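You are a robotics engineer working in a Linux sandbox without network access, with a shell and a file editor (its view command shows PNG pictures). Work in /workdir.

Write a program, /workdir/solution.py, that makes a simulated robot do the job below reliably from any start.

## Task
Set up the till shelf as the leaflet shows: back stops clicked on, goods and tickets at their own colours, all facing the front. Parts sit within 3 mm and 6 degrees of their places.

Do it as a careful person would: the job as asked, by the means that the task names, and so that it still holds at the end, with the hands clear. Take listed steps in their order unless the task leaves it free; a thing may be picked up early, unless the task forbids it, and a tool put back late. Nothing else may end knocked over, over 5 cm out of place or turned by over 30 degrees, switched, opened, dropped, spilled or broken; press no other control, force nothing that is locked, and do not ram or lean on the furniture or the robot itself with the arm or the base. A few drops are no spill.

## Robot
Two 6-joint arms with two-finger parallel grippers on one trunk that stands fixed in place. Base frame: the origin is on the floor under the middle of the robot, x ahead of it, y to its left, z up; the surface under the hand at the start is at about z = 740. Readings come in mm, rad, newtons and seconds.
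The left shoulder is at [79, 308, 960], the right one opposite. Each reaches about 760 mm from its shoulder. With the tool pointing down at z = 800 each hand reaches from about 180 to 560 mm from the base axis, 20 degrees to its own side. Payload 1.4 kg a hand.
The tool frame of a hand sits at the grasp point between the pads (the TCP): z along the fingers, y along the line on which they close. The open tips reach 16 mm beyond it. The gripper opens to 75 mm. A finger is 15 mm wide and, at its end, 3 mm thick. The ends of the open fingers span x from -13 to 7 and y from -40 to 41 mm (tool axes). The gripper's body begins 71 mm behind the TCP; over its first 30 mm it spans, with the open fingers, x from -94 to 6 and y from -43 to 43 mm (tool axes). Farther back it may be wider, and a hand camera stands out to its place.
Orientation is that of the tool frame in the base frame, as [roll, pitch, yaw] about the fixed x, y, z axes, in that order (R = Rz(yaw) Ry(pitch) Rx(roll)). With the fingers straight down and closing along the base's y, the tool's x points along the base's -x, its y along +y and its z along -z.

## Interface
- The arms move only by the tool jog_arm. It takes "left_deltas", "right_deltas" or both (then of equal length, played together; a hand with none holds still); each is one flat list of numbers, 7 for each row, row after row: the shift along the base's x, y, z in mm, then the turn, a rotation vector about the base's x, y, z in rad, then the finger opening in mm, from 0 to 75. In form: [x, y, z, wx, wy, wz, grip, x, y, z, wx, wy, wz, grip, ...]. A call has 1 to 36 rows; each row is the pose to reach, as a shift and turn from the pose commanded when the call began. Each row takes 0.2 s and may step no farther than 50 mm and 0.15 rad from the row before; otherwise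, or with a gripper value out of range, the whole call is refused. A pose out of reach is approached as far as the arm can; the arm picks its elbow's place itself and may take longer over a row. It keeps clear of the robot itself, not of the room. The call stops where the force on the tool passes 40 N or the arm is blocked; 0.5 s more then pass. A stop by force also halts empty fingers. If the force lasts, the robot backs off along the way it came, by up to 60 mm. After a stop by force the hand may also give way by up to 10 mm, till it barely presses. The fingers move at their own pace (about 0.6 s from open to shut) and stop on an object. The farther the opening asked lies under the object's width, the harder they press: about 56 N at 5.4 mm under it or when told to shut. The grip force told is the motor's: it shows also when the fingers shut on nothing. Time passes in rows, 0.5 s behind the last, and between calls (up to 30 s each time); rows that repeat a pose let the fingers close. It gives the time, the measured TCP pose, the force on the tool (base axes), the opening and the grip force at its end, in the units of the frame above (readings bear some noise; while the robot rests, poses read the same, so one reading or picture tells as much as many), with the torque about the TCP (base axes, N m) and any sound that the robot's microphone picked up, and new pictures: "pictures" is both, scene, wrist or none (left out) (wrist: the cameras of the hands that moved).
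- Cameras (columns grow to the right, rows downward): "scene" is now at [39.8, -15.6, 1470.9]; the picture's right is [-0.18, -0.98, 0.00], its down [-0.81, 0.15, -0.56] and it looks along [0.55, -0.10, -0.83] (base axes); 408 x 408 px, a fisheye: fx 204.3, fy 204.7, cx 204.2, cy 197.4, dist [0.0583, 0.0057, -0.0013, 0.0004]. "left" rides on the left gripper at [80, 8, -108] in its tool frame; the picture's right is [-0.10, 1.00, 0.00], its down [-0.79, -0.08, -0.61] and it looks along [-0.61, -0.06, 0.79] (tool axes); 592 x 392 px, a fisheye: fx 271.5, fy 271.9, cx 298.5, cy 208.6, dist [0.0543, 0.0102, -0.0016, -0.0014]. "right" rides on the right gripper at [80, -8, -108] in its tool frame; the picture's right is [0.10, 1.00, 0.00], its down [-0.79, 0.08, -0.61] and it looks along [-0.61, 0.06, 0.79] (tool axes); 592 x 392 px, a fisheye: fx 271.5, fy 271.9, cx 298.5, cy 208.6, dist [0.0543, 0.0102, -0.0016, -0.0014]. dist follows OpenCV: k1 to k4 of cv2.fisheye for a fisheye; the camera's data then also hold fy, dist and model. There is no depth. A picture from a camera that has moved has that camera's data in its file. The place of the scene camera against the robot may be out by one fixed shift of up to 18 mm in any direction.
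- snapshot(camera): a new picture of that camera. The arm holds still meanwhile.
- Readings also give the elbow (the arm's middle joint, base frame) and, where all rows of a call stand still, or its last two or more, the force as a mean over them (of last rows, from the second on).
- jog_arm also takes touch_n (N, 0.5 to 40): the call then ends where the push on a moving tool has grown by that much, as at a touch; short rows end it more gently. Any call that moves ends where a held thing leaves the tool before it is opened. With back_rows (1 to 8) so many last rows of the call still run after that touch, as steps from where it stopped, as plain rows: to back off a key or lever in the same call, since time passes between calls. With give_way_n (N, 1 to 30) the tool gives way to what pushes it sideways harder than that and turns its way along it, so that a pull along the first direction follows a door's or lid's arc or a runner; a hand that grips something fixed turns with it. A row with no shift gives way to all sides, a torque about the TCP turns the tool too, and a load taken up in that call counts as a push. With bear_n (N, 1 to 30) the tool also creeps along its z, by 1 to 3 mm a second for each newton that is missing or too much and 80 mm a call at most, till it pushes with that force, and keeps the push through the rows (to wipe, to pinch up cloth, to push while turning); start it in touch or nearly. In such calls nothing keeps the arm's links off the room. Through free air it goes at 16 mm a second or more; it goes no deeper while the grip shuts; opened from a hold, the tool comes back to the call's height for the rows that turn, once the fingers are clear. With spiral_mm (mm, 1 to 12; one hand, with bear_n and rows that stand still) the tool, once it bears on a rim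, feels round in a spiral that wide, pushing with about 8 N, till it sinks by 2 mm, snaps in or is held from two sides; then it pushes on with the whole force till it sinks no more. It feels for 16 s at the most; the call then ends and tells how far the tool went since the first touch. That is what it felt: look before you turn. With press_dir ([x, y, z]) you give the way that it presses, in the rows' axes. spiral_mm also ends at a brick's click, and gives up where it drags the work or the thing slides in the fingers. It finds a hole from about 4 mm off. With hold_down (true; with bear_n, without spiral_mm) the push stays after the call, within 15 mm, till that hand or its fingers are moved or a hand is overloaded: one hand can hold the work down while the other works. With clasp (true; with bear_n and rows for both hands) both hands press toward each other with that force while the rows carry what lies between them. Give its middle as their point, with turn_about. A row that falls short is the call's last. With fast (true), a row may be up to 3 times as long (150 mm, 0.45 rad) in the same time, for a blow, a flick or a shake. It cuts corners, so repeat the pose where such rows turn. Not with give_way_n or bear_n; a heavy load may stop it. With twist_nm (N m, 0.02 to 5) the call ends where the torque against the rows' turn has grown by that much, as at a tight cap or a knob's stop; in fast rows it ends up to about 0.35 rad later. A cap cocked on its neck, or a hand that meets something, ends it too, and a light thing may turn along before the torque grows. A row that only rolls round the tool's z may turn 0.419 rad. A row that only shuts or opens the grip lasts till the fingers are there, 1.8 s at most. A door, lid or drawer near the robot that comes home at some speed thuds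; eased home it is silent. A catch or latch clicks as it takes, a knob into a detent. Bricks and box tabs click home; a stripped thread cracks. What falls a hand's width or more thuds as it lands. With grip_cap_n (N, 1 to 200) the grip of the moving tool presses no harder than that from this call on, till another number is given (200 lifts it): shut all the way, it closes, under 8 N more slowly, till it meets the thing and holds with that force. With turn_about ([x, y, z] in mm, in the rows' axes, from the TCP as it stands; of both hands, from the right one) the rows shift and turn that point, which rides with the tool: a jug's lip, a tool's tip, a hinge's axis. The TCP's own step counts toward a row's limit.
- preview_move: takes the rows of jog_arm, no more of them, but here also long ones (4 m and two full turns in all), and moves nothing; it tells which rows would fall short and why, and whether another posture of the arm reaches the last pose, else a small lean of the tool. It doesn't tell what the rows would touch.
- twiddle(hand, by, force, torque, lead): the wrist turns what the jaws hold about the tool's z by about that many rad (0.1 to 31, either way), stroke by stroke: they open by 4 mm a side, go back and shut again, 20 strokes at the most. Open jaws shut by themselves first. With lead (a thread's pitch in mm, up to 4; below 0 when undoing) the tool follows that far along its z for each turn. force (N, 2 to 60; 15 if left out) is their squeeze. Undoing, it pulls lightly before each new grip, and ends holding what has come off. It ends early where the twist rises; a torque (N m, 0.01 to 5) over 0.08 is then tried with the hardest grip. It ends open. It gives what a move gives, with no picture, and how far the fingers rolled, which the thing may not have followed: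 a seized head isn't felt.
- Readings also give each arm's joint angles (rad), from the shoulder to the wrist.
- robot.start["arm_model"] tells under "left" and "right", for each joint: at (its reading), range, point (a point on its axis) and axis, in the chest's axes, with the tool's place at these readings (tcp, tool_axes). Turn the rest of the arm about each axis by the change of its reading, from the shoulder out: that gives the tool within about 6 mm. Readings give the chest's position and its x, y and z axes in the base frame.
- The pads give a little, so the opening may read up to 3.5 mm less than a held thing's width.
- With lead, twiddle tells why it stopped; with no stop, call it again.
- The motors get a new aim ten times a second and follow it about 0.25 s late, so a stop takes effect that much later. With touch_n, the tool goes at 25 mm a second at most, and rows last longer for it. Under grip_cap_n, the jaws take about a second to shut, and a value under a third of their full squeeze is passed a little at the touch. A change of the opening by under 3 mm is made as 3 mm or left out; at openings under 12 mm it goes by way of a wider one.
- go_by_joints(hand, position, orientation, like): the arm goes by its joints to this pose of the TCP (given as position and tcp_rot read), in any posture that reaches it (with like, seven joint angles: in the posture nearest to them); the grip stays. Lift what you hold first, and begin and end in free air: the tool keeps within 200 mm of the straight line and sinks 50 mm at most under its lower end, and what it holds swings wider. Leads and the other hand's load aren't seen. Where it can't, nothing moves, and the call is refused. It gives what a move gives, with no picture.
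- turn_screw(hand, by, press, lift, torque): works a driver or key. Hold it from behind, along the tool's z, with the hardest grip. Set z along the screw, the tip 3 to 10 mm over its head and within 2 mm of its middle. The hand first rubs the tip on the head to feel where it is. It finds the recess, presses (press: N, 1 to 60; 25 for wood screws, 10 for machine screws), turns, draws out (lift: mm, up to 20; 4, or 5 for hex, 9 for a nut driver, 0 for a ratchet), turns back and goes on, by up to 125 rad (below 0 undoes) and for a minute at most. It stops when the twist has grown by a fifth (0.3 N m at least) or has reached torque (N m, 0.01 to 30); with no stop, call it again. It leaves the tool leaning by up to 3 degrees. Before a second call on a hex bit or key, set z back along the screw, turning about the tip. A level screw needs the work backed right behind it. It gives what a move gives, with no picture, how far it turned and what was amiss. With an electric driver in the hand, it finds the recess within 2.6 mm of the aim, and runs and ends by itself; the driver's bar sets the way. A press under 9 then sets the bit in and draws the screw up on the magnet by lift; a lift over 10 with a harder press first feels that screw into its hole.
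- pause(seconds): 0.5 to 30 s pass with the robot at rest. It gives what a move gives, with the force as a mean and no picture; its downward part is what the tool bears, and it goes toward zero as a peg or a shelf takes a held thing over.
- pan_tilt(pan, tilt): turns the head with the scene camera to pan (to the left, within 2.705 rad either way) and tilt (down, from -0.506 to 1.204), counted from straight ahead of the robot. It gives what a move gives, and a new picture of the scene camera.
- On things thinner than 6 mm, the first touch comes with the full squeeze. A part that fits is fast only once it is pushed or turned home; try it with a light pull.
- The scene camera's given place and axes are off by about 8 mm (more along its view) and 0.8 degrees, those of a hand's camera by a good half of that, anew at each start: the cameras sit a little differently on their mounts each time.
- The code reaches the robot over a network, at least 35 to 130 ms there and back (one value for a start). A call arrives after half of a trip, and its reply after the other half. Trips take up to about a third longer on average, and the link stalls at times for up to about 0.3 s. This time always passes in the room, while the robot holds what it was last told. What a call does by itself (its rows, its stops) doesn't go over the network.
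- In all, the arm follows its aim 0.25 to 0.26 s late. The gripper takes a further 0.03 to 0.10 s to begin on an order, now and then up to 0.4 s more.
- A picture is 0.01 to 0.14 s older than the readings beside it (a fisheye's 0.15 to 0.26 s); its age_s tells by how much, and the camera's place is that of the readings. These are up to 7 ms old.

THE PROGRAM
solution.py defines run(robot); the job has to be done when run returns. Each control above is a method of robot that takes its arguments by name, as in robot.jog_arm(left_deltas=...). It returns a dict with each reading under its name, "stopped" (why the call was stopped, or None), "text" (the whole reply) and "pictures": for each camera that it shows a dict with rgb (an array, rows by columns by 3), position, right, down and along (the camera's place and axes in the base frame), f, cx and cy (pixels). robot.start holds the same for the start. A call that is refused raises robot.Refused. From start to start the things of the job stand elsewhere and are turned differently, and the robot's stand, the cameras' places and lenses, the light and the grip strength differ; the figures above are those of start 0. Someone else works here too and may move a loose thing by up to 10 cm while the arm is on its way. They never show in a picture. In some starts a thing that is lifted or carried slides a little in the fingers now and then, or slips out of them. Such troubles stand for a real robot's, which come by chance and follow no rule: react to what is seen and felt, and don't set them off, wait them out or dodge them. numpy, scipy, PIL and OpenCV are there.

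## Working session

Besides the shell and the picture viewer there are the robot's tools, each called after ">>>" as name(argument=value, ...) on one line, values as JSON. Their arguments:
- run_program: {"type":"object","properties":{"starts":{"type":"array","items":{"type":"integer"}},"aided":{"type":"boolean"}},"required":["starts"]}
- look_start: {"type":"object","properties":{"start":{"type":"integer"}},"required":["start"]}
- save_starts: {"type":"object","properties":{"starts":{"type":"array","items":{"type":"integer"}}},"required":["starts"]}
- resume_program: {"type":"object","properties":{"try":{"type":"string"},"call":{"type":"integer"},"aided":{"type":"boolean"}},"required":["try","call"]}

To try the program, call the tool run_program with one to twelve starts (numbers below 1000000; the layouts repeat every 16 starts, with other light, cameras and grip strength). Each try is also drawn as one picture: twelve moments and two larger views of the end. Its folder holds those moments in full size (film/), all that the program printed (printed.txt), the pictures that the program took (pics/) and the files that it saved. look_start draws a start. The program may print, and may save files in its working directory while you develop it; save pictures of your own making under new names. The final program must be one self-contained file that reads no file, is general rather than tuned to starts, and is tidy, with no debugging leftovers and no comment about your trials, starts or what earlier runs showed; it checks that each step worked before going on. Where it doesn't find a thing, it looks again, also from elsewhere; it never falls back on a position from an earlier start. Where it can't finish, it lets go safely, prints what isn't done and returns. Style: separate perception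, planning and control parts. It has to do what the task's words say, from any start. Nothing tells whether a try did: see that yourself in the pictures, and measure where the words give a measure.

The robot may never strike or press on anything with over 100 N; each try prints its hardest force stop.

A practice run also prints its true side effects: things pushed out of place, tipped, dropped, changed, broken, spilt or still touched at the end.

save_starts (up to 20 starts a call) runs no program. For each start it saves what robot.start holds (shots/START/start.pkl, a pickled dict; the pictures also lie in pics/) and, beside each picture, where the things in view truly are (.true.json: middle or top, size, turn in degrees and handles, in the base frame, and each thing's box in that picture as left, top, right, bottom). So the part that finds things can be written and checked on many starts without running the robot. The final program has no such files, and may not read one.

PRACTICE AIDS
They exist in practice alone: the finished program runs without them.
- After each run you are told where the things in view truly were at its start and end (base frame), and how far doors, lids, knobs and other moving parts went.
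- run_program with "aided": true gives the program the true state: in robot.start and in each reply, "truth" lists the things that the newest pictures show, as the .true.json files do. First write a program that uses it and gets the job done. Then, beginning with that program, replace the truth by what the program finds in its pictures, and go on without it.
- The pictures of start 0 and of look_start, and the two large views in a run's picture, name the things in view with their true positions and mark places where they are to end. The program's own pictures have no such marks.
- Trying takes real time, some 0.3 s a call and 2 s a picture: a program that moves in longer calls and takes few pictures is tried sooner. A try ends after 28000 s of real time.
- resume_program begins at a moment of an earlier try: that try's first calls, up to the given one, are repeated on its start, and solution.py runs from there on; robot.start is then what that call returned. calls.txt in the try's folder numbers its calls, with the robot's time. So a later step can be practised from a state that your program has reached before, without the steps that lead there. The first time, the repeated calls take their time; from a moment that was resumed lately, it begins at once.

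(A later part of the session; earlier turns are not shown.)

View /workdir/tmp/a.png

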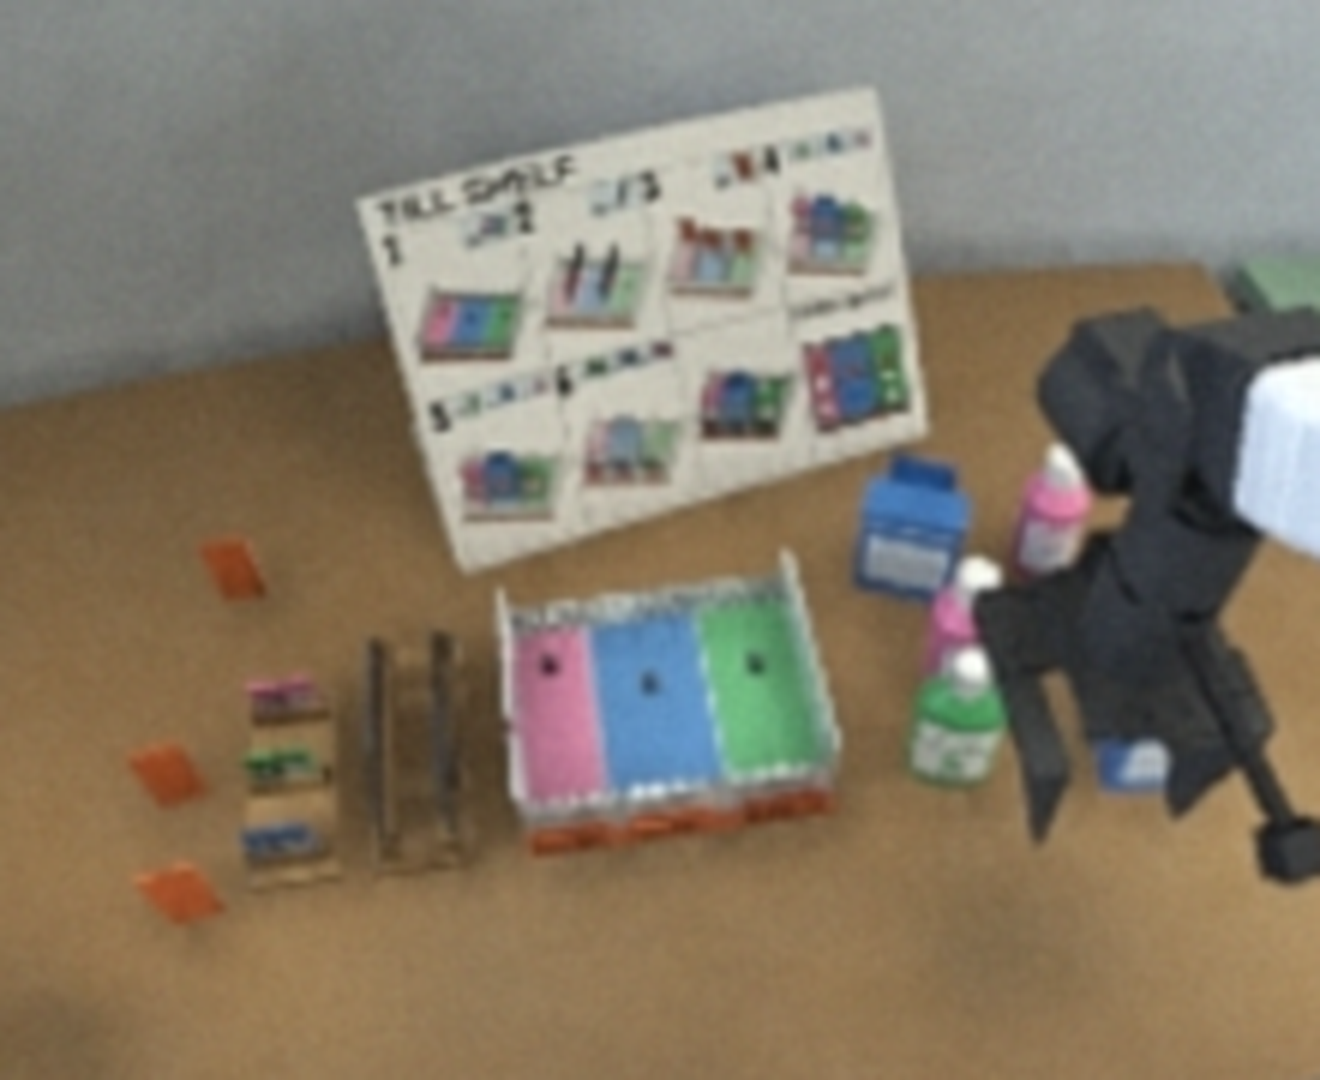

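```bash
cd /workdir; python3 -c "
from PIL import Image
W=Image.new('RGB',(408*4,408*4))
for s in range(16):
    W.paste(Image.open(f'shots/{s}/pics/000_scene.png'),(408*(s%4),408*(s//4)))
W.save('tmp/a.png')
import pickle
for s in range(16):
    d=pickle.load(open(f'shots/{s}/start.pkl','rb'))
    print(s,d['left_position'],d['right_position'],d['head pan, tilt'],d['pictures']['scene']['position'],d['chest position'],d['pictures']['scene']['f'],d['pictures']['left']['f'],d['pictures']['left']['rgb'].shape)
"
```

```text
0 [290.9, 415.0, 960.3] [301.4, -254.0, 963.4] [-0.18, 0.974] [  39.8  -15.6 1470.9] [-0.0, 0.0, 959.9] 204.3 271.5 (392, 592, 3)
1 [297.3, 402.9, 962.3] [317.7, -232.8, 963.7] [-0.244, 0.628] [  61.3  -26.7 1505.7] [0.0, -0.0, 960.0] 204.3 271.5 (392, 592, 3)
2 [288.8, 417.3, 987.5] [225.5, -501.5, 961.2] [0.222, 0.74] [  55.9   22.9 1493.6] [-0.1, -0.1, 960.0] 204.3 271.5 (392, 592, 3)
3 [293.5, 414.0, 963.5] [223.1, -501.7, 1002.0] [-0.063, 0.719] [  59.5   -6.8 1495.9] [-0.1, -0.0, 959.9] 204.3 271.5 (392, 592, 3)
4 [299.3, 394.7, 961.5] [207.0, -517.5, 961.7] [0.07, 1.082] [  31.5    5.5 1462.1] [0.0, -0.1, 960.0] 204.3 271.5 (392, 592, 3)
5 [167.7, 531.6, 961.7] [270.9, 0.4, 964.8] [0.675, 1.201] [   5.7   41.4 1453.6] [-0.1, 0.1, 960.0] 204.3 271.5 (392, 592, 3)
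6 [168.7, 529.9, 991.7] [270.0, 5.6, 965.6] [0.183, 1.201] [  19.1   12.1 1453.6] [0.1, -0.0, 959.9] 204.3 271.5 (392, 592, 3)
7 [289.8, 416.3, 961.8] [360.6, -288.0, 963.6] [-0.34, 0.995] [  34.6  -28.7 1469.3] [-0.0, -0.0, 960.1] 204.3 271.5 (392, 592, 3)
8 [293.2, 409.1, 961.2] [217.8, -507.2, 961.7] [-0.496, 1.012] [  27.8  -39.9 1467.7] [0.1, -0.0, 960.0] 204.3 271.5 (392, 592, 3)
9 [284.7, 423.6, 961.9] [335.9, -205.5, 963.4] [0.253, 1.086] [  28.9   19.4 1461.9] [-0.1, 0.2, 959.8] 204.3 271.5 (392, 592, 3)
10 [154.9, 540.5, 1006.0] [315.1, -346.3, 959.0] [0.773, 1.065] [  10.8   55.4 1463.5] [-0.1, -0.1, 960.0] 204.3 271.5 (392, 592, 3)
11 [288.2, 418.6, 960.4] [227.6, -501.5, 961.6] [0.201, 0.777] [  54.    20.3 1489.8] [-0.1, 0.0, 959.9] 204.3 271.5 (392, 592, 3)
12 [288.6, 417.2, 962.2] [341.6, -197.7, 964.0] [-0.393, 0.873] [  42.1  -36.5 1480.4] [0.2, -0.0, 960.0] 204.3 271.5 (392, 592, 3)
13 [289.3, 420.1, 991.5] [315.9, -236.7, 1005.1] [-0.087, 0.82] [  52.7   -8.7 1485.4] [0.1, 0.0, 960.0] 204.3 271.5 (392, 592, 3)
14 [299.0, 395.8, 961.5] [321.3, -227.4, 963.9] [-0.339, 0.862] [  44.6  -31.9 1481.3] [-0.0, -0.1, 960.0] 204.3 271.5 (392, 592, 3)
15 [159.6, 534.2, 1010.6] [314.0, -350.6, 956.8] [0.096, 1.201] [  20.     6.4 1453.6] [-0.2, -0.1, 960.1] 204.3 271.5 (392, 592, 3)
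```

View /workdir/tmp/a.png

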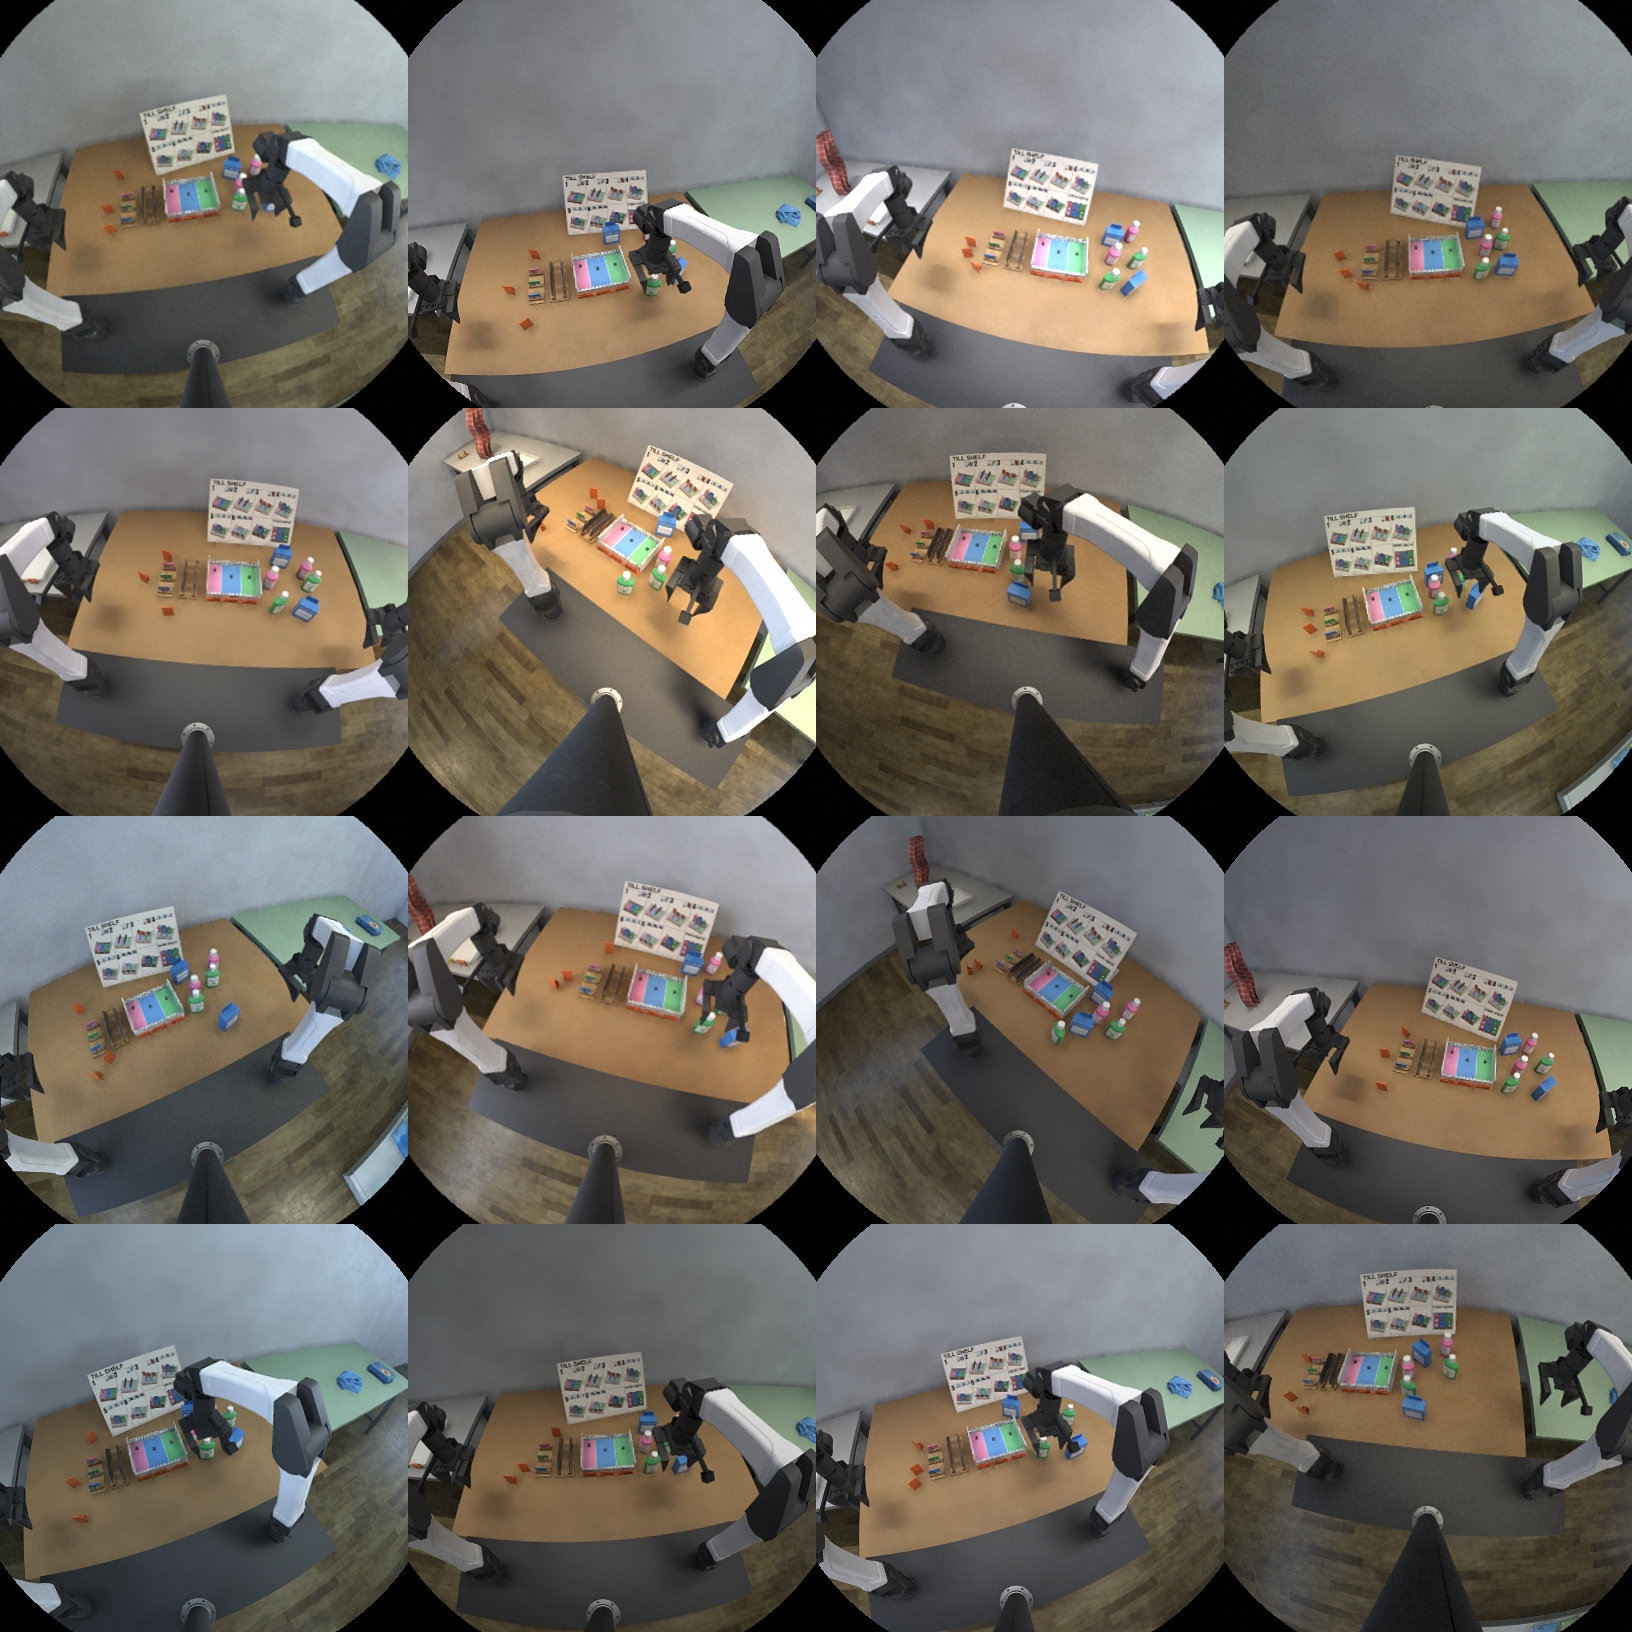

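```bash
cd /workdir
cat > solution.py <<'E'
import numpy as np, pickle
from scipy.spatial.transform import Rotation as Rot

def tool_R(yaw=0, tilt=0, spin=0):
    down = np.diag([-1., 1, -1])
    return (Rot.from_euler('z', yaw, degrees=True) * Rot.from_euler('y', -tilt, degrees=True)).as_matrix() @ down @ Rot.from_euler('z', spin, degrees=True).as_matrix()

class Arm:
    def __init__(s, robot, side):
        s.robot, s.side = robot, side
        r = robot.start
        s.p = np.array(r[side + '_position'], float)
        s.R = Rot.from_euler('xyz', r[side + '_tcp_rot']).as_matrix()
        s.g = 75
    def go(s, p, R=None, g=None, pics=None, step=35, hold=2, **kw):
        p = np.array(p, float)
        R = s.R if R is None else R
        g = s.g if g is None else g
        d = p - s.p
        w = Rot.from_matrix(R @ s.R.T).as_rotvec()
        n = int(max(1, np.ceil(np.linalg.norm(d) / step), np.ceil(np.linalg.norm(w) / 0.12)))
        rows = []
        for i in list(range(1, n + 1)) + [n] * hold:
            rows += list(d * i / n) + list(w * i / n) + [g]
        a = {s.side + '_deltas': [float(x) for x in rows]}
        if pics: a['pictures'] = pics
        r = s.robot.jog_arm(**a, **kw)
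        s.p, s.R, s.g = p, R, g
        Rm = Rot.from_euler('xyz', r[s.side + '_tcp_rot']).as_matrix()
        print(s.side, 'cmd', p, 'err', np.round(np.array(r[s.side + '_position']) - p, 1), np.round(np.degrees(Rot.from_matrix(Rm @ R.T).as_rotvec()), 1), r['stopped'], r[s.side + '_contact_force'], r[s.side + '_joint angles'])
        return r

def run(robot):
    L, R = Arm(robot, 'left'), Arm(robot, 'right')
    R.go([450, -150, 1000], tool_R(20, 30))
    r = R.go([660, -70, 980], tool_R(10, 65), pics='both')
    print(r['text']); print({k: v for k, v in r.items() if k not in ('text', 'pictures')})
    R.go([700, 30, 990], tool_R(10, 65), pics='wrist')
    R.go([700, -130, 990], tool_R(0, 65), pics='wrist')
    R.go([660, -130, 900], tool_R(0, 65), pics='wrist')
    R.go([660, 0, 900], tool_R(10, 65), pics='wrist')
    R.go([560, -50, 900], tool_R(0, 30), pics='wrist')
    R.go([520, -50, 870], tool_R(0, 25), pics='wrist')
    R.go([430, -50, 850], tool_R(0, 25), pics='wrist')
    R.go([400, -50, 800], tool_R(0, 50), pics='wrist')
    R.go([400, -100, 960], tool_R(0, 20))
    R.go([300, -300, 960], tool_R(0, 0))
    L.go([480, 300, 900], tool_R(0, 20))
    L.go([450, 295, 850], tool_R(0, 20), pics='wrist')
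    L.go([400, 295, 790], tool_R(0, 50), pics='wrist')
    L.go([400, 295, 860], tool_R(0, 30))
    L.go([490, 225, 850], tool_R(0, 20), pics='wrist')
    L.go([500, 130, 860], tool_R(0, 20), pics='wrist')
    L.go([560, 200, 860], tool_R(-60, 35), pics='both')
E
```

```text
(no output)
```

>>> run_program(starts=[0], aided=true)

```text
start 0: the program ran to its end; ended at 37 s after 19 calls; force stops 0; side effects: none; picture: runs/003_start0/film.png
truly, at the start (base frame, mm): shelf divider middle [540.0, 153.0, 775.0], turned -90.0 degrees; shelf divider middle [540.0, 107.0, 775.0], turned -90.0 degrees; bubble mix bottle middle [539.0, -269.0, 801.0], turned -85.0 degrees; bubble mix bottle middle [639.0, -370.0, 801.0], turned -102.0 degrees; pink price ticket middle [585.0, 225.0, 769.0], turned -90.0 degrees; cotton bud box middle [637.0, -256.0, 799.0], turned -115.0 degrees; cotton bud box middle [435.0, -390.0, 799.0], turned -98.0 degrees; blue price ticket middle [465.0, 225.0, 769.0], turned -90.0 degrees; hand gel bottle middle [465.0, -243.0, 803.0], turned -109.0 degrees; hand gel bottle middle [540.0, -378.0, 803.0], turned -106.0 degrees; green price ticket middle [525.0, 225.0, 769.0], turned -90.0 degrees; back stop middle [443.0, 295.0, 774.0], turned -82.0 degrees; back stop middle [540.0, 312.0, 774.0], turned -81.0 degrees; back stop middle [727.0, 272.0, 774.0], turned -95.0 degrees; till shelf middle [534.0, -50.0, 774.0], turned -90.0 degrees
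truly, at the end (base frame, mm): shelf divider middle [540.0, 153.0, 775.0], turned -90.0 degrees; shelf divider middle [540.0, 107.0, 775.0], turned -90.0 degrees; bubble mix bottle middle [539.0, -269.0, 801.0], turned -85.0 degrees; bubble mix bottle middle [639.0, -370.0, 801.0], turned -102.0 degrees; pink price ticket middle [585.0, 225.0, 769.0], turned -90.0 degrees; cotton bud box middle [637.0, -256.0, 799.0], turned -115.0 degrees; cotton bud box middle [435.0, -390.0, 799.0], turned -98.0 degrees; blue price ticket middle [465.0, 225.0, 769.0], turned -90.0 degrees; hand gel bottle middle [465.0, -243.0, 803.0], turned -109.0 degrees; hand gel bottle middle [540.0, -378.0, 803.0], turned -106.0 degrees; green price ticket middle [525.0, 225.0, 769.0], turned -90.0 degrees; back stop middle [443.0, 295.0, 774.0], turned -82.0 degrees; back stop middle [540.0, 312.0, 774.0], turned -81.0 degrees; back stop middle [727.0, 272.0, 774.0], turned -95.0 degrees; till shelf middle [534.0, -50.0, 774.0], turned -90.0 degrees; leaflet middle [843.0, -94.0, 873.0], turned -77.0 degrees
': [740.0, 1005.0]}, {'name': 'till shelf', 'centre': [534.0, -50.0, 774.0], 'size': [214.0, 185.0, 69.0], 'yaw': -90.0, 'tilt': 0, 'foot_top_z': [740.0, 809.0]}]}
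right cmd [700.  30. 990.] err [ -8.8 -21.8   2.8] [ 0.3 -1.1  1.4] None [-1.5, -0.7, -0.2] [0.513, 1.187, 0.0, 0.332, 0.487, 1.859, 0.133]
right cmd [ 700. -130.  990.] err [-13.5 -27.3 -25.7] [-0.8  2.8 -0.8] None [0.8, -0.1, -0.7] [0.284, 0.78, 0.0, 1.154, 0.141, 1.838, 0.129]
right cmd [ 660. -130.  900.] err [-10.7 -26.4 -14.3] [-0.5  1.9  0.1] None [4.0, 0.5, -0.4] [0.302, 0.731, 0.0, 1.581, -0.255, 1.841, 0.131]
right cmd [660.   0. 900.] err [-11.1 -21.6   7.1] [ 0.3 -0.7  1. ] None [-4.8, -2.8, 0.5] [0.504, 0.853, 0.0, 1.307, -0.148, 1.854, 0.134]
right cmd [560. -50. 900.] err [-14.4 -24.3 -16.5] [-1.7  0.9  0.8] None [-1.4, -0.8, -2.0] [0.48, 0.836, 0.0, 1.054, 0.799, 1.815, 0.4]
right cmd [520. -50. 870.] err [-10.2 -29.5 -13.9] [-1.7  1.5  0.4] None [4.4, 2.6, 0.8] [0.489, 0.787, 0.0, 1.227, 0.771, 1.782, 0.44]
right cmd [430. -50. 850.] err [-11.5 -24.4 -11.3] [-0.5  1.9  1. ] None [3.1, 1.6, -0.8] [0.597, 0.524, 0.0, 1.74, 0.541, 1.794, 0.539]
right cmd [400. -50. 800.] err [ -8.1 -21.7  -1.9] [0.4 0.7 0.7] None [1.8, 1.9, 1.0] [0.766, 0.428, 0.0, 2.325, -0.316, 2.112, 0.553]
right cmd [ 400. -100.  960.] err [ -8.  -23.2  -0.7] [ 0.3 -1.5 -1. ] None [-1.8, -1.1, -1.4] [0.515, 0.239, 0.0, 1.637, 0.935, 1.754, 0.503]
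right cmd [ 300. -300.  960.] err [ -4.4 -26.   -4.3] [-0.7 -0.4 -0.8] None [2.6, -0.8, -0.1] [-0.087, 0.031, 0.0, 1.888, 1.215, 1.581, -0.073]
left cmd [480. 300. 900.] err [-11.4  -1.3   0.1] [-0.2  0.9 -0.6] None [-5.0, 0.6, 0.4] [0.002, 0.415, 0.0, 1.635, 0.757, 1.566, -0.007]
left cmd [450. 295. 850.] err [-5.7 -1.  -6. ] [-0.4  1.8 -0.5] None [3.4, 1.5, -0.4] [0.012, 0.415, 0.0, 1.869, 0.538, 1.566, 0.007]
left cmd [400. 295. 790.] err [0.6 0.1 2.7] [-0.5 -0.1 -0.5] None [0.6, 0.4, 1.5] [0.01, 0.269, 0.0, 2.73, -0.731, 1.566, 0.007]
left cmd [400. 295. 860.] err [-4.8  0.2 -8.3] [-0.3  0.6 -0.4] None [0.9, 0.9, -1.7] [0.012, 0.098, 0.0, 2.304, 0.227, 1.567, 0.009]
left cmd [490. 225. 850.] err [-3.   1.1  5.2] [-0.7 -1.  -0.7] None [-4.4, 1.1, -0.8] [0.175, 0.531, 0.0, 1.655, 0.593, 1.618, 0.155]
left cmd [500. 130. 860.] err [-2.2 -1.7  7.5] [-1.1 -0.8 -1.1] None [-4.8, 1.6, -0.1] [0.38, 0.661, 0.0, 1.391, 0.742, 1.682, 0.347]
left cmd [560. 200. 860.] err [-0.1  2.9  6.9] [ 0.6 -0.9  1.1] None [-5.2, -0.3, -1.1] [0.101, 0.724, 0.0, 1.332, 0.675, 1.105, -0.834]
```

```bash
cd /workdir; ls runs/003_start0 runs/003_start0/pics; head -c 3500 runs/003_start0/printed.txt; cat runs/003_start0/calls.txt | cut -c1-200 | head -5
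```

```text
runs/003_start0:
calls.txt
film
film.png
pics
printed.txt
solution.py

runs/003_start0/pics:
000_left.json
000_left.png
000_right.json
000_right.png
000_scene.json
000_scene.png
002_right.json
002_right.png
002_scene.json
002_scene.png
003_right.json
003_right.png
004_right.json
004_right.png
005_right.json
005_right.png
007_right.json
007_right.png
008_right.json
008_right.png
009_right.json
009_right.png
011_right.json
011_right.png
012_right.json
012_right.png
017_left.json
017_left.png
019_left.json
019_left.png
021_left.json
021_left.png
023_left.json
023_left.png
024_left.json
024_left.png
024_scene.json
024_scene.png
right cmd [ 450. -150. 1000.] err [-8.6 -1.9 -2.4] [ 0.6  1.4 -0.7] None [-3.0, -2.1, -2.0] [0.367, 0.227, 0.0, 1.538, 0.873, 1.569, 0.035]
right cmd [660. -70. 980.] err [-6.6 -3.7 -1.4] [-0.9  1.3  0.7] None [-5.0, -2.0, -0.9] [0.412, 0.712, 0.0, 1.234, 0.094, 1.777, 0.091]
time_s: 4.6
left_position: [290.7, 415.1, 960.3]
left_tcp_rot: [3.133, -0.027, -3.129]
left_contact_force: [0.0, 0.7, 0.0]
left_mean force: [-0.04, 0.13, 0.11]
left_wrist_torque: [-0.02, 0.02, -0.03]
left_opening: 75.0
left_gripper_force: 0.2
left_joint angles: [-0.389, 0.12, 0.0, 1.782, 1.26, 1.588, -0.377]
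left_elbow: [108.0, 320.0, 1222.0]
right_position: [653.4, -73.7, 978.6]
right_tcp_rot: [-3.117, 1.11, -2.932]
right_contact_force: [-5.0, -2.0, -0.9]
right_mean force: [-4.26, -2.48, -1.0]
right_wrist_torque: [-0.03, 0.04, 0.05]
right_opening: 75.0
right_gripper_force: 0.2
right_joint angles: [0.412, 0.712, 0.0, 1.234, 0.094, 1.777, 0.091]
right_elbow: [237.0, -223.0, 1160.0]
right joints allow a turn about the tool's z of: [1.92, -2.094]
chest position: [-0.0, 0.0, 959.9]
chest axes: [[1.0, 0.0, 0.0], [0.0, 1.0, 0.0], [0.0, 0.0, 1.0]]
head pan, tilt: [-0.18, 0.974]
{'stopped': None, 'time_s': 4.6, 'left_position': [290.7, 415.1, 960.3], 'left_tcp_rot': [3.133, -0.027, -3.129], 'left_contact_force': [0.0, 0.7, 0.0], 'left_mean force': [-0.04, 0.13, 0.11], 'left_wrist_torque': [-0.02, 0.02, -0.03], 'left_opening': 75.0, 'left_gripper_force': 0.2, 'left_joint angles': [-0.389, 0.12, 0.0, 1.782, 1.26, 1.588, -0.377], 'left_elbow': [108.0, 320.0, 1222.0], 'right_position': [653.4, -73.7, 978.6], 'right_tcp_rot': [-3.117, 1.11, -2.932], 'right_contact_force': [-5.0, -2.0, -0.9], 'right_mean force': [-4.26, -2.48, -1.0], 'right_wrist_torque': [-0.03, 0.04, 0.05], 'right_opening': 75.0, 'right_gripper_force': 0.2, 'right_joint angles': [0.412, 0.712, 0.0, 1.234, 0.094, 1.777, 0.091], 'right_elbow': [237.0, -223.0, 1160.0], "right joints allow a turn about the tool's z of": [1.92, -2.094], 'chest position': [-0.0, 0.0, 959.9], 'chest axes': [[1.0, 0.0, 0.0], [0.0, 1.0, 0.0], [0.0, 0.0, 1.0]], 'head pan, tilt': [-0.18, 0.974], 'truth': [{'name': 'shelf divider', 'centre': [540.0, 153.0, 775.0], 'size': [3.0, 166.0, 55.0], 'yaw': -90.0, 'tilt': 0, 'foot_top_z': [748.0, 803.0]}, {'name': 'shelf divider', 'centre': [540.0, 107.0, 775.0], 'size': [3.0, 166.0, 55.0], 'yaw': -90.0, 'tilt':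 0, 'foot_top_z': [748.0, 803.0]}, {'name': 'bubble mix bottle', 'centre': [539.0, -269.0, 801.0], 'size': [50.0, 50.0, 122.0], 'yaw': -85.0, 'tilt': 0, 'foot_top_z': [740.0, 862.0]}, {'name': 'bubble mix bottle', 'centre': [639.0, -370.0, 801.0], 'size': [50.0, 50.0, 122.0], 'yaw': -102.0, 'tilt': 0, 'foot_top_z': [740.0, 862.0]}, {'name': 'pink price ticket', 'centre': [585.0, 225.0, 769.0], 'size': [48.0, 3.0, 42.0], 'yaw': -90.0, 'tilt': 0, 'foot_top_z': [748.0, 790.0]}, {'name': 'cotton bud box', 'centre': [637.0, -256.0, 799.0], 'size': [77.0, 36.0, 118.0], 'yaw': -115.0, 'tilt': 0, 'foot_top_z': [740.0, 858.0]}, {'name': 'cotton bud box', 'centre': [435.0, -390.0, 799.0], 'size': [77.0, 36.0, 118.0], 'yaw': -98.0, 'tilt': 0, 'foot_top_z': [740.0, 858.0]}, {'name': 'blue price ticket', 'centre': [465.0, 225.0, 769.0], 'size': [48.0, 3.0, 42.0], 'yaw': -90.0, 'tilt': 0, 'foot_top_z': [748.0, 790.0]}, {'name': 'hand gel bottle', 'centre': [465.0, -243.0, 803.0], 'size': [63.0, 38.0, 126.0], 'yaw': -109.0, 'tilt': 0, 'foot_top_z': [740.0, 866.0]}, {'name': 'hand gel bottle', 'centre': [51 2.2 s jog_arm
2 4.6 s jog_arm
3 6.1 s jog_arm
4 8.1 s jog_arm
5 9.8 s jog_arm
```

```bash
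cd /workdir; cat > mont.py <<'E'
import sys
from PIL import Image, ImageDraw
# usage: mont.py out cols scale rot files...
out, cols, sc, rot = sys.argv[1], int(sys.argv[2]), float(sys.argv[3]), int(sys.argv[4])
ims=[]
for f in sys.argv[5:]:
    im=Image.open(f).convert('RGB')
    if rot: im=im.rotate(rot,expand=True)
    im=im.resize((int(im.width*sc),int(im.height*sc)),Image.LANCZOS)
    ImageDraw.Draw(im).text((4,4),'/'.join(f.split('/')[-3:]),fill=(255,255,0)); ims.append(im)
w=max(i.width for i in ims); h=max(i.height for i in ims)
W=Image.new('RGB',(w*min(cols,len(ims)),h*((len(ims)+cols-1)//cols)))
for k,i in enumerate(ims): W.paste(i,(w*(k%cols),h*(k//cols)))
W.save(out)
E
cd runs/003_start0/pics; python3 /workdir/mont.py /workdir/tmp/a.png 2 1.6 180 002_right.png 003_right.png 004_right.png 005_right.png
```

```text
(no output)
```

View /workdir/tmp/a.png

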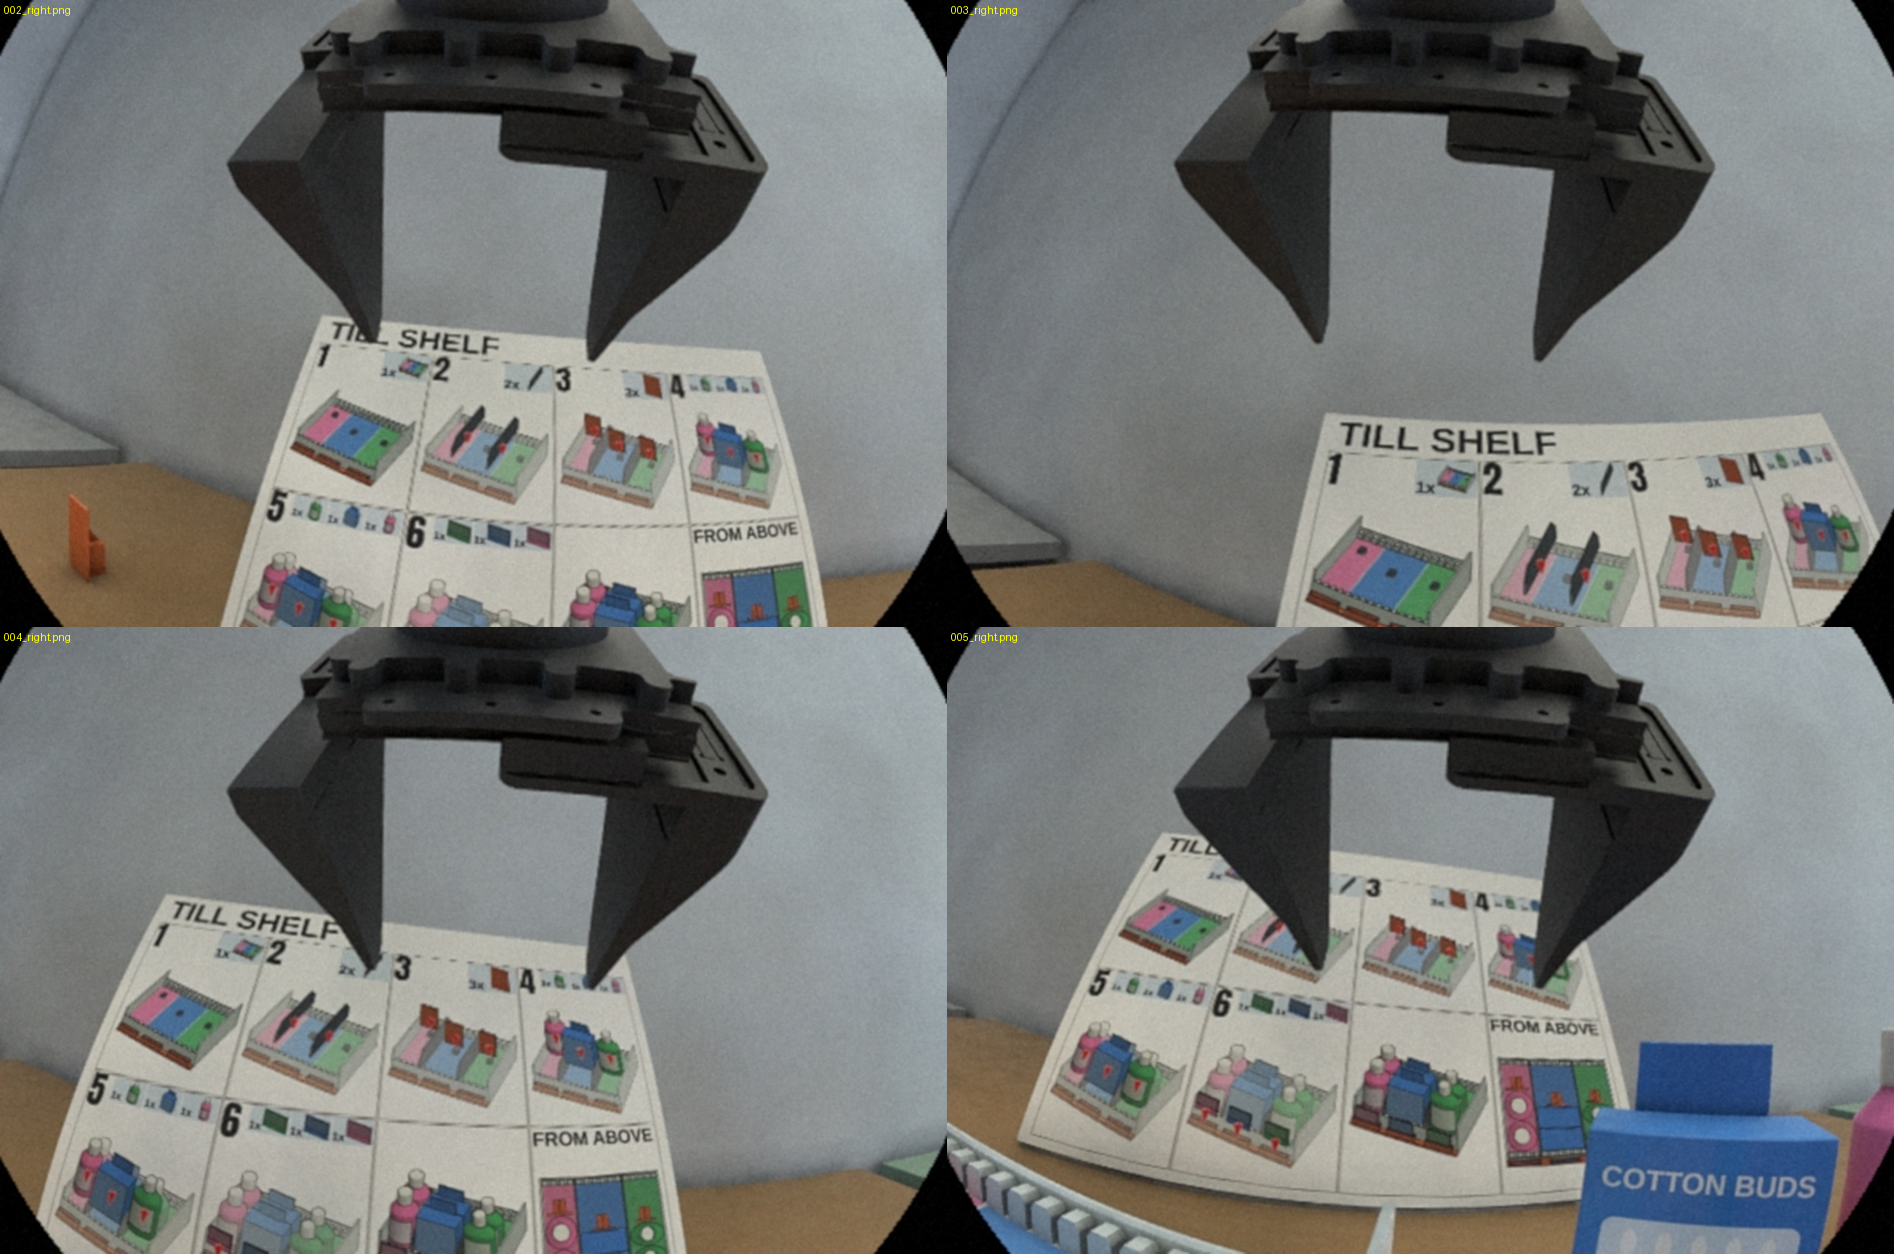

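```bash
cd /workdir/runs/003_start0/pics; python3 /workdir/mont.py /workdir/tmp/a.png 2 1.6 180 008_right.png 009_right.png 011_right.png 012_right.png;  python3 /workdir/mont.py /workdir/tmp/b.png 2 1.6 180 017_left.png 021_left.png 023_left.png 024_left.png
```

```text
(no output)
```

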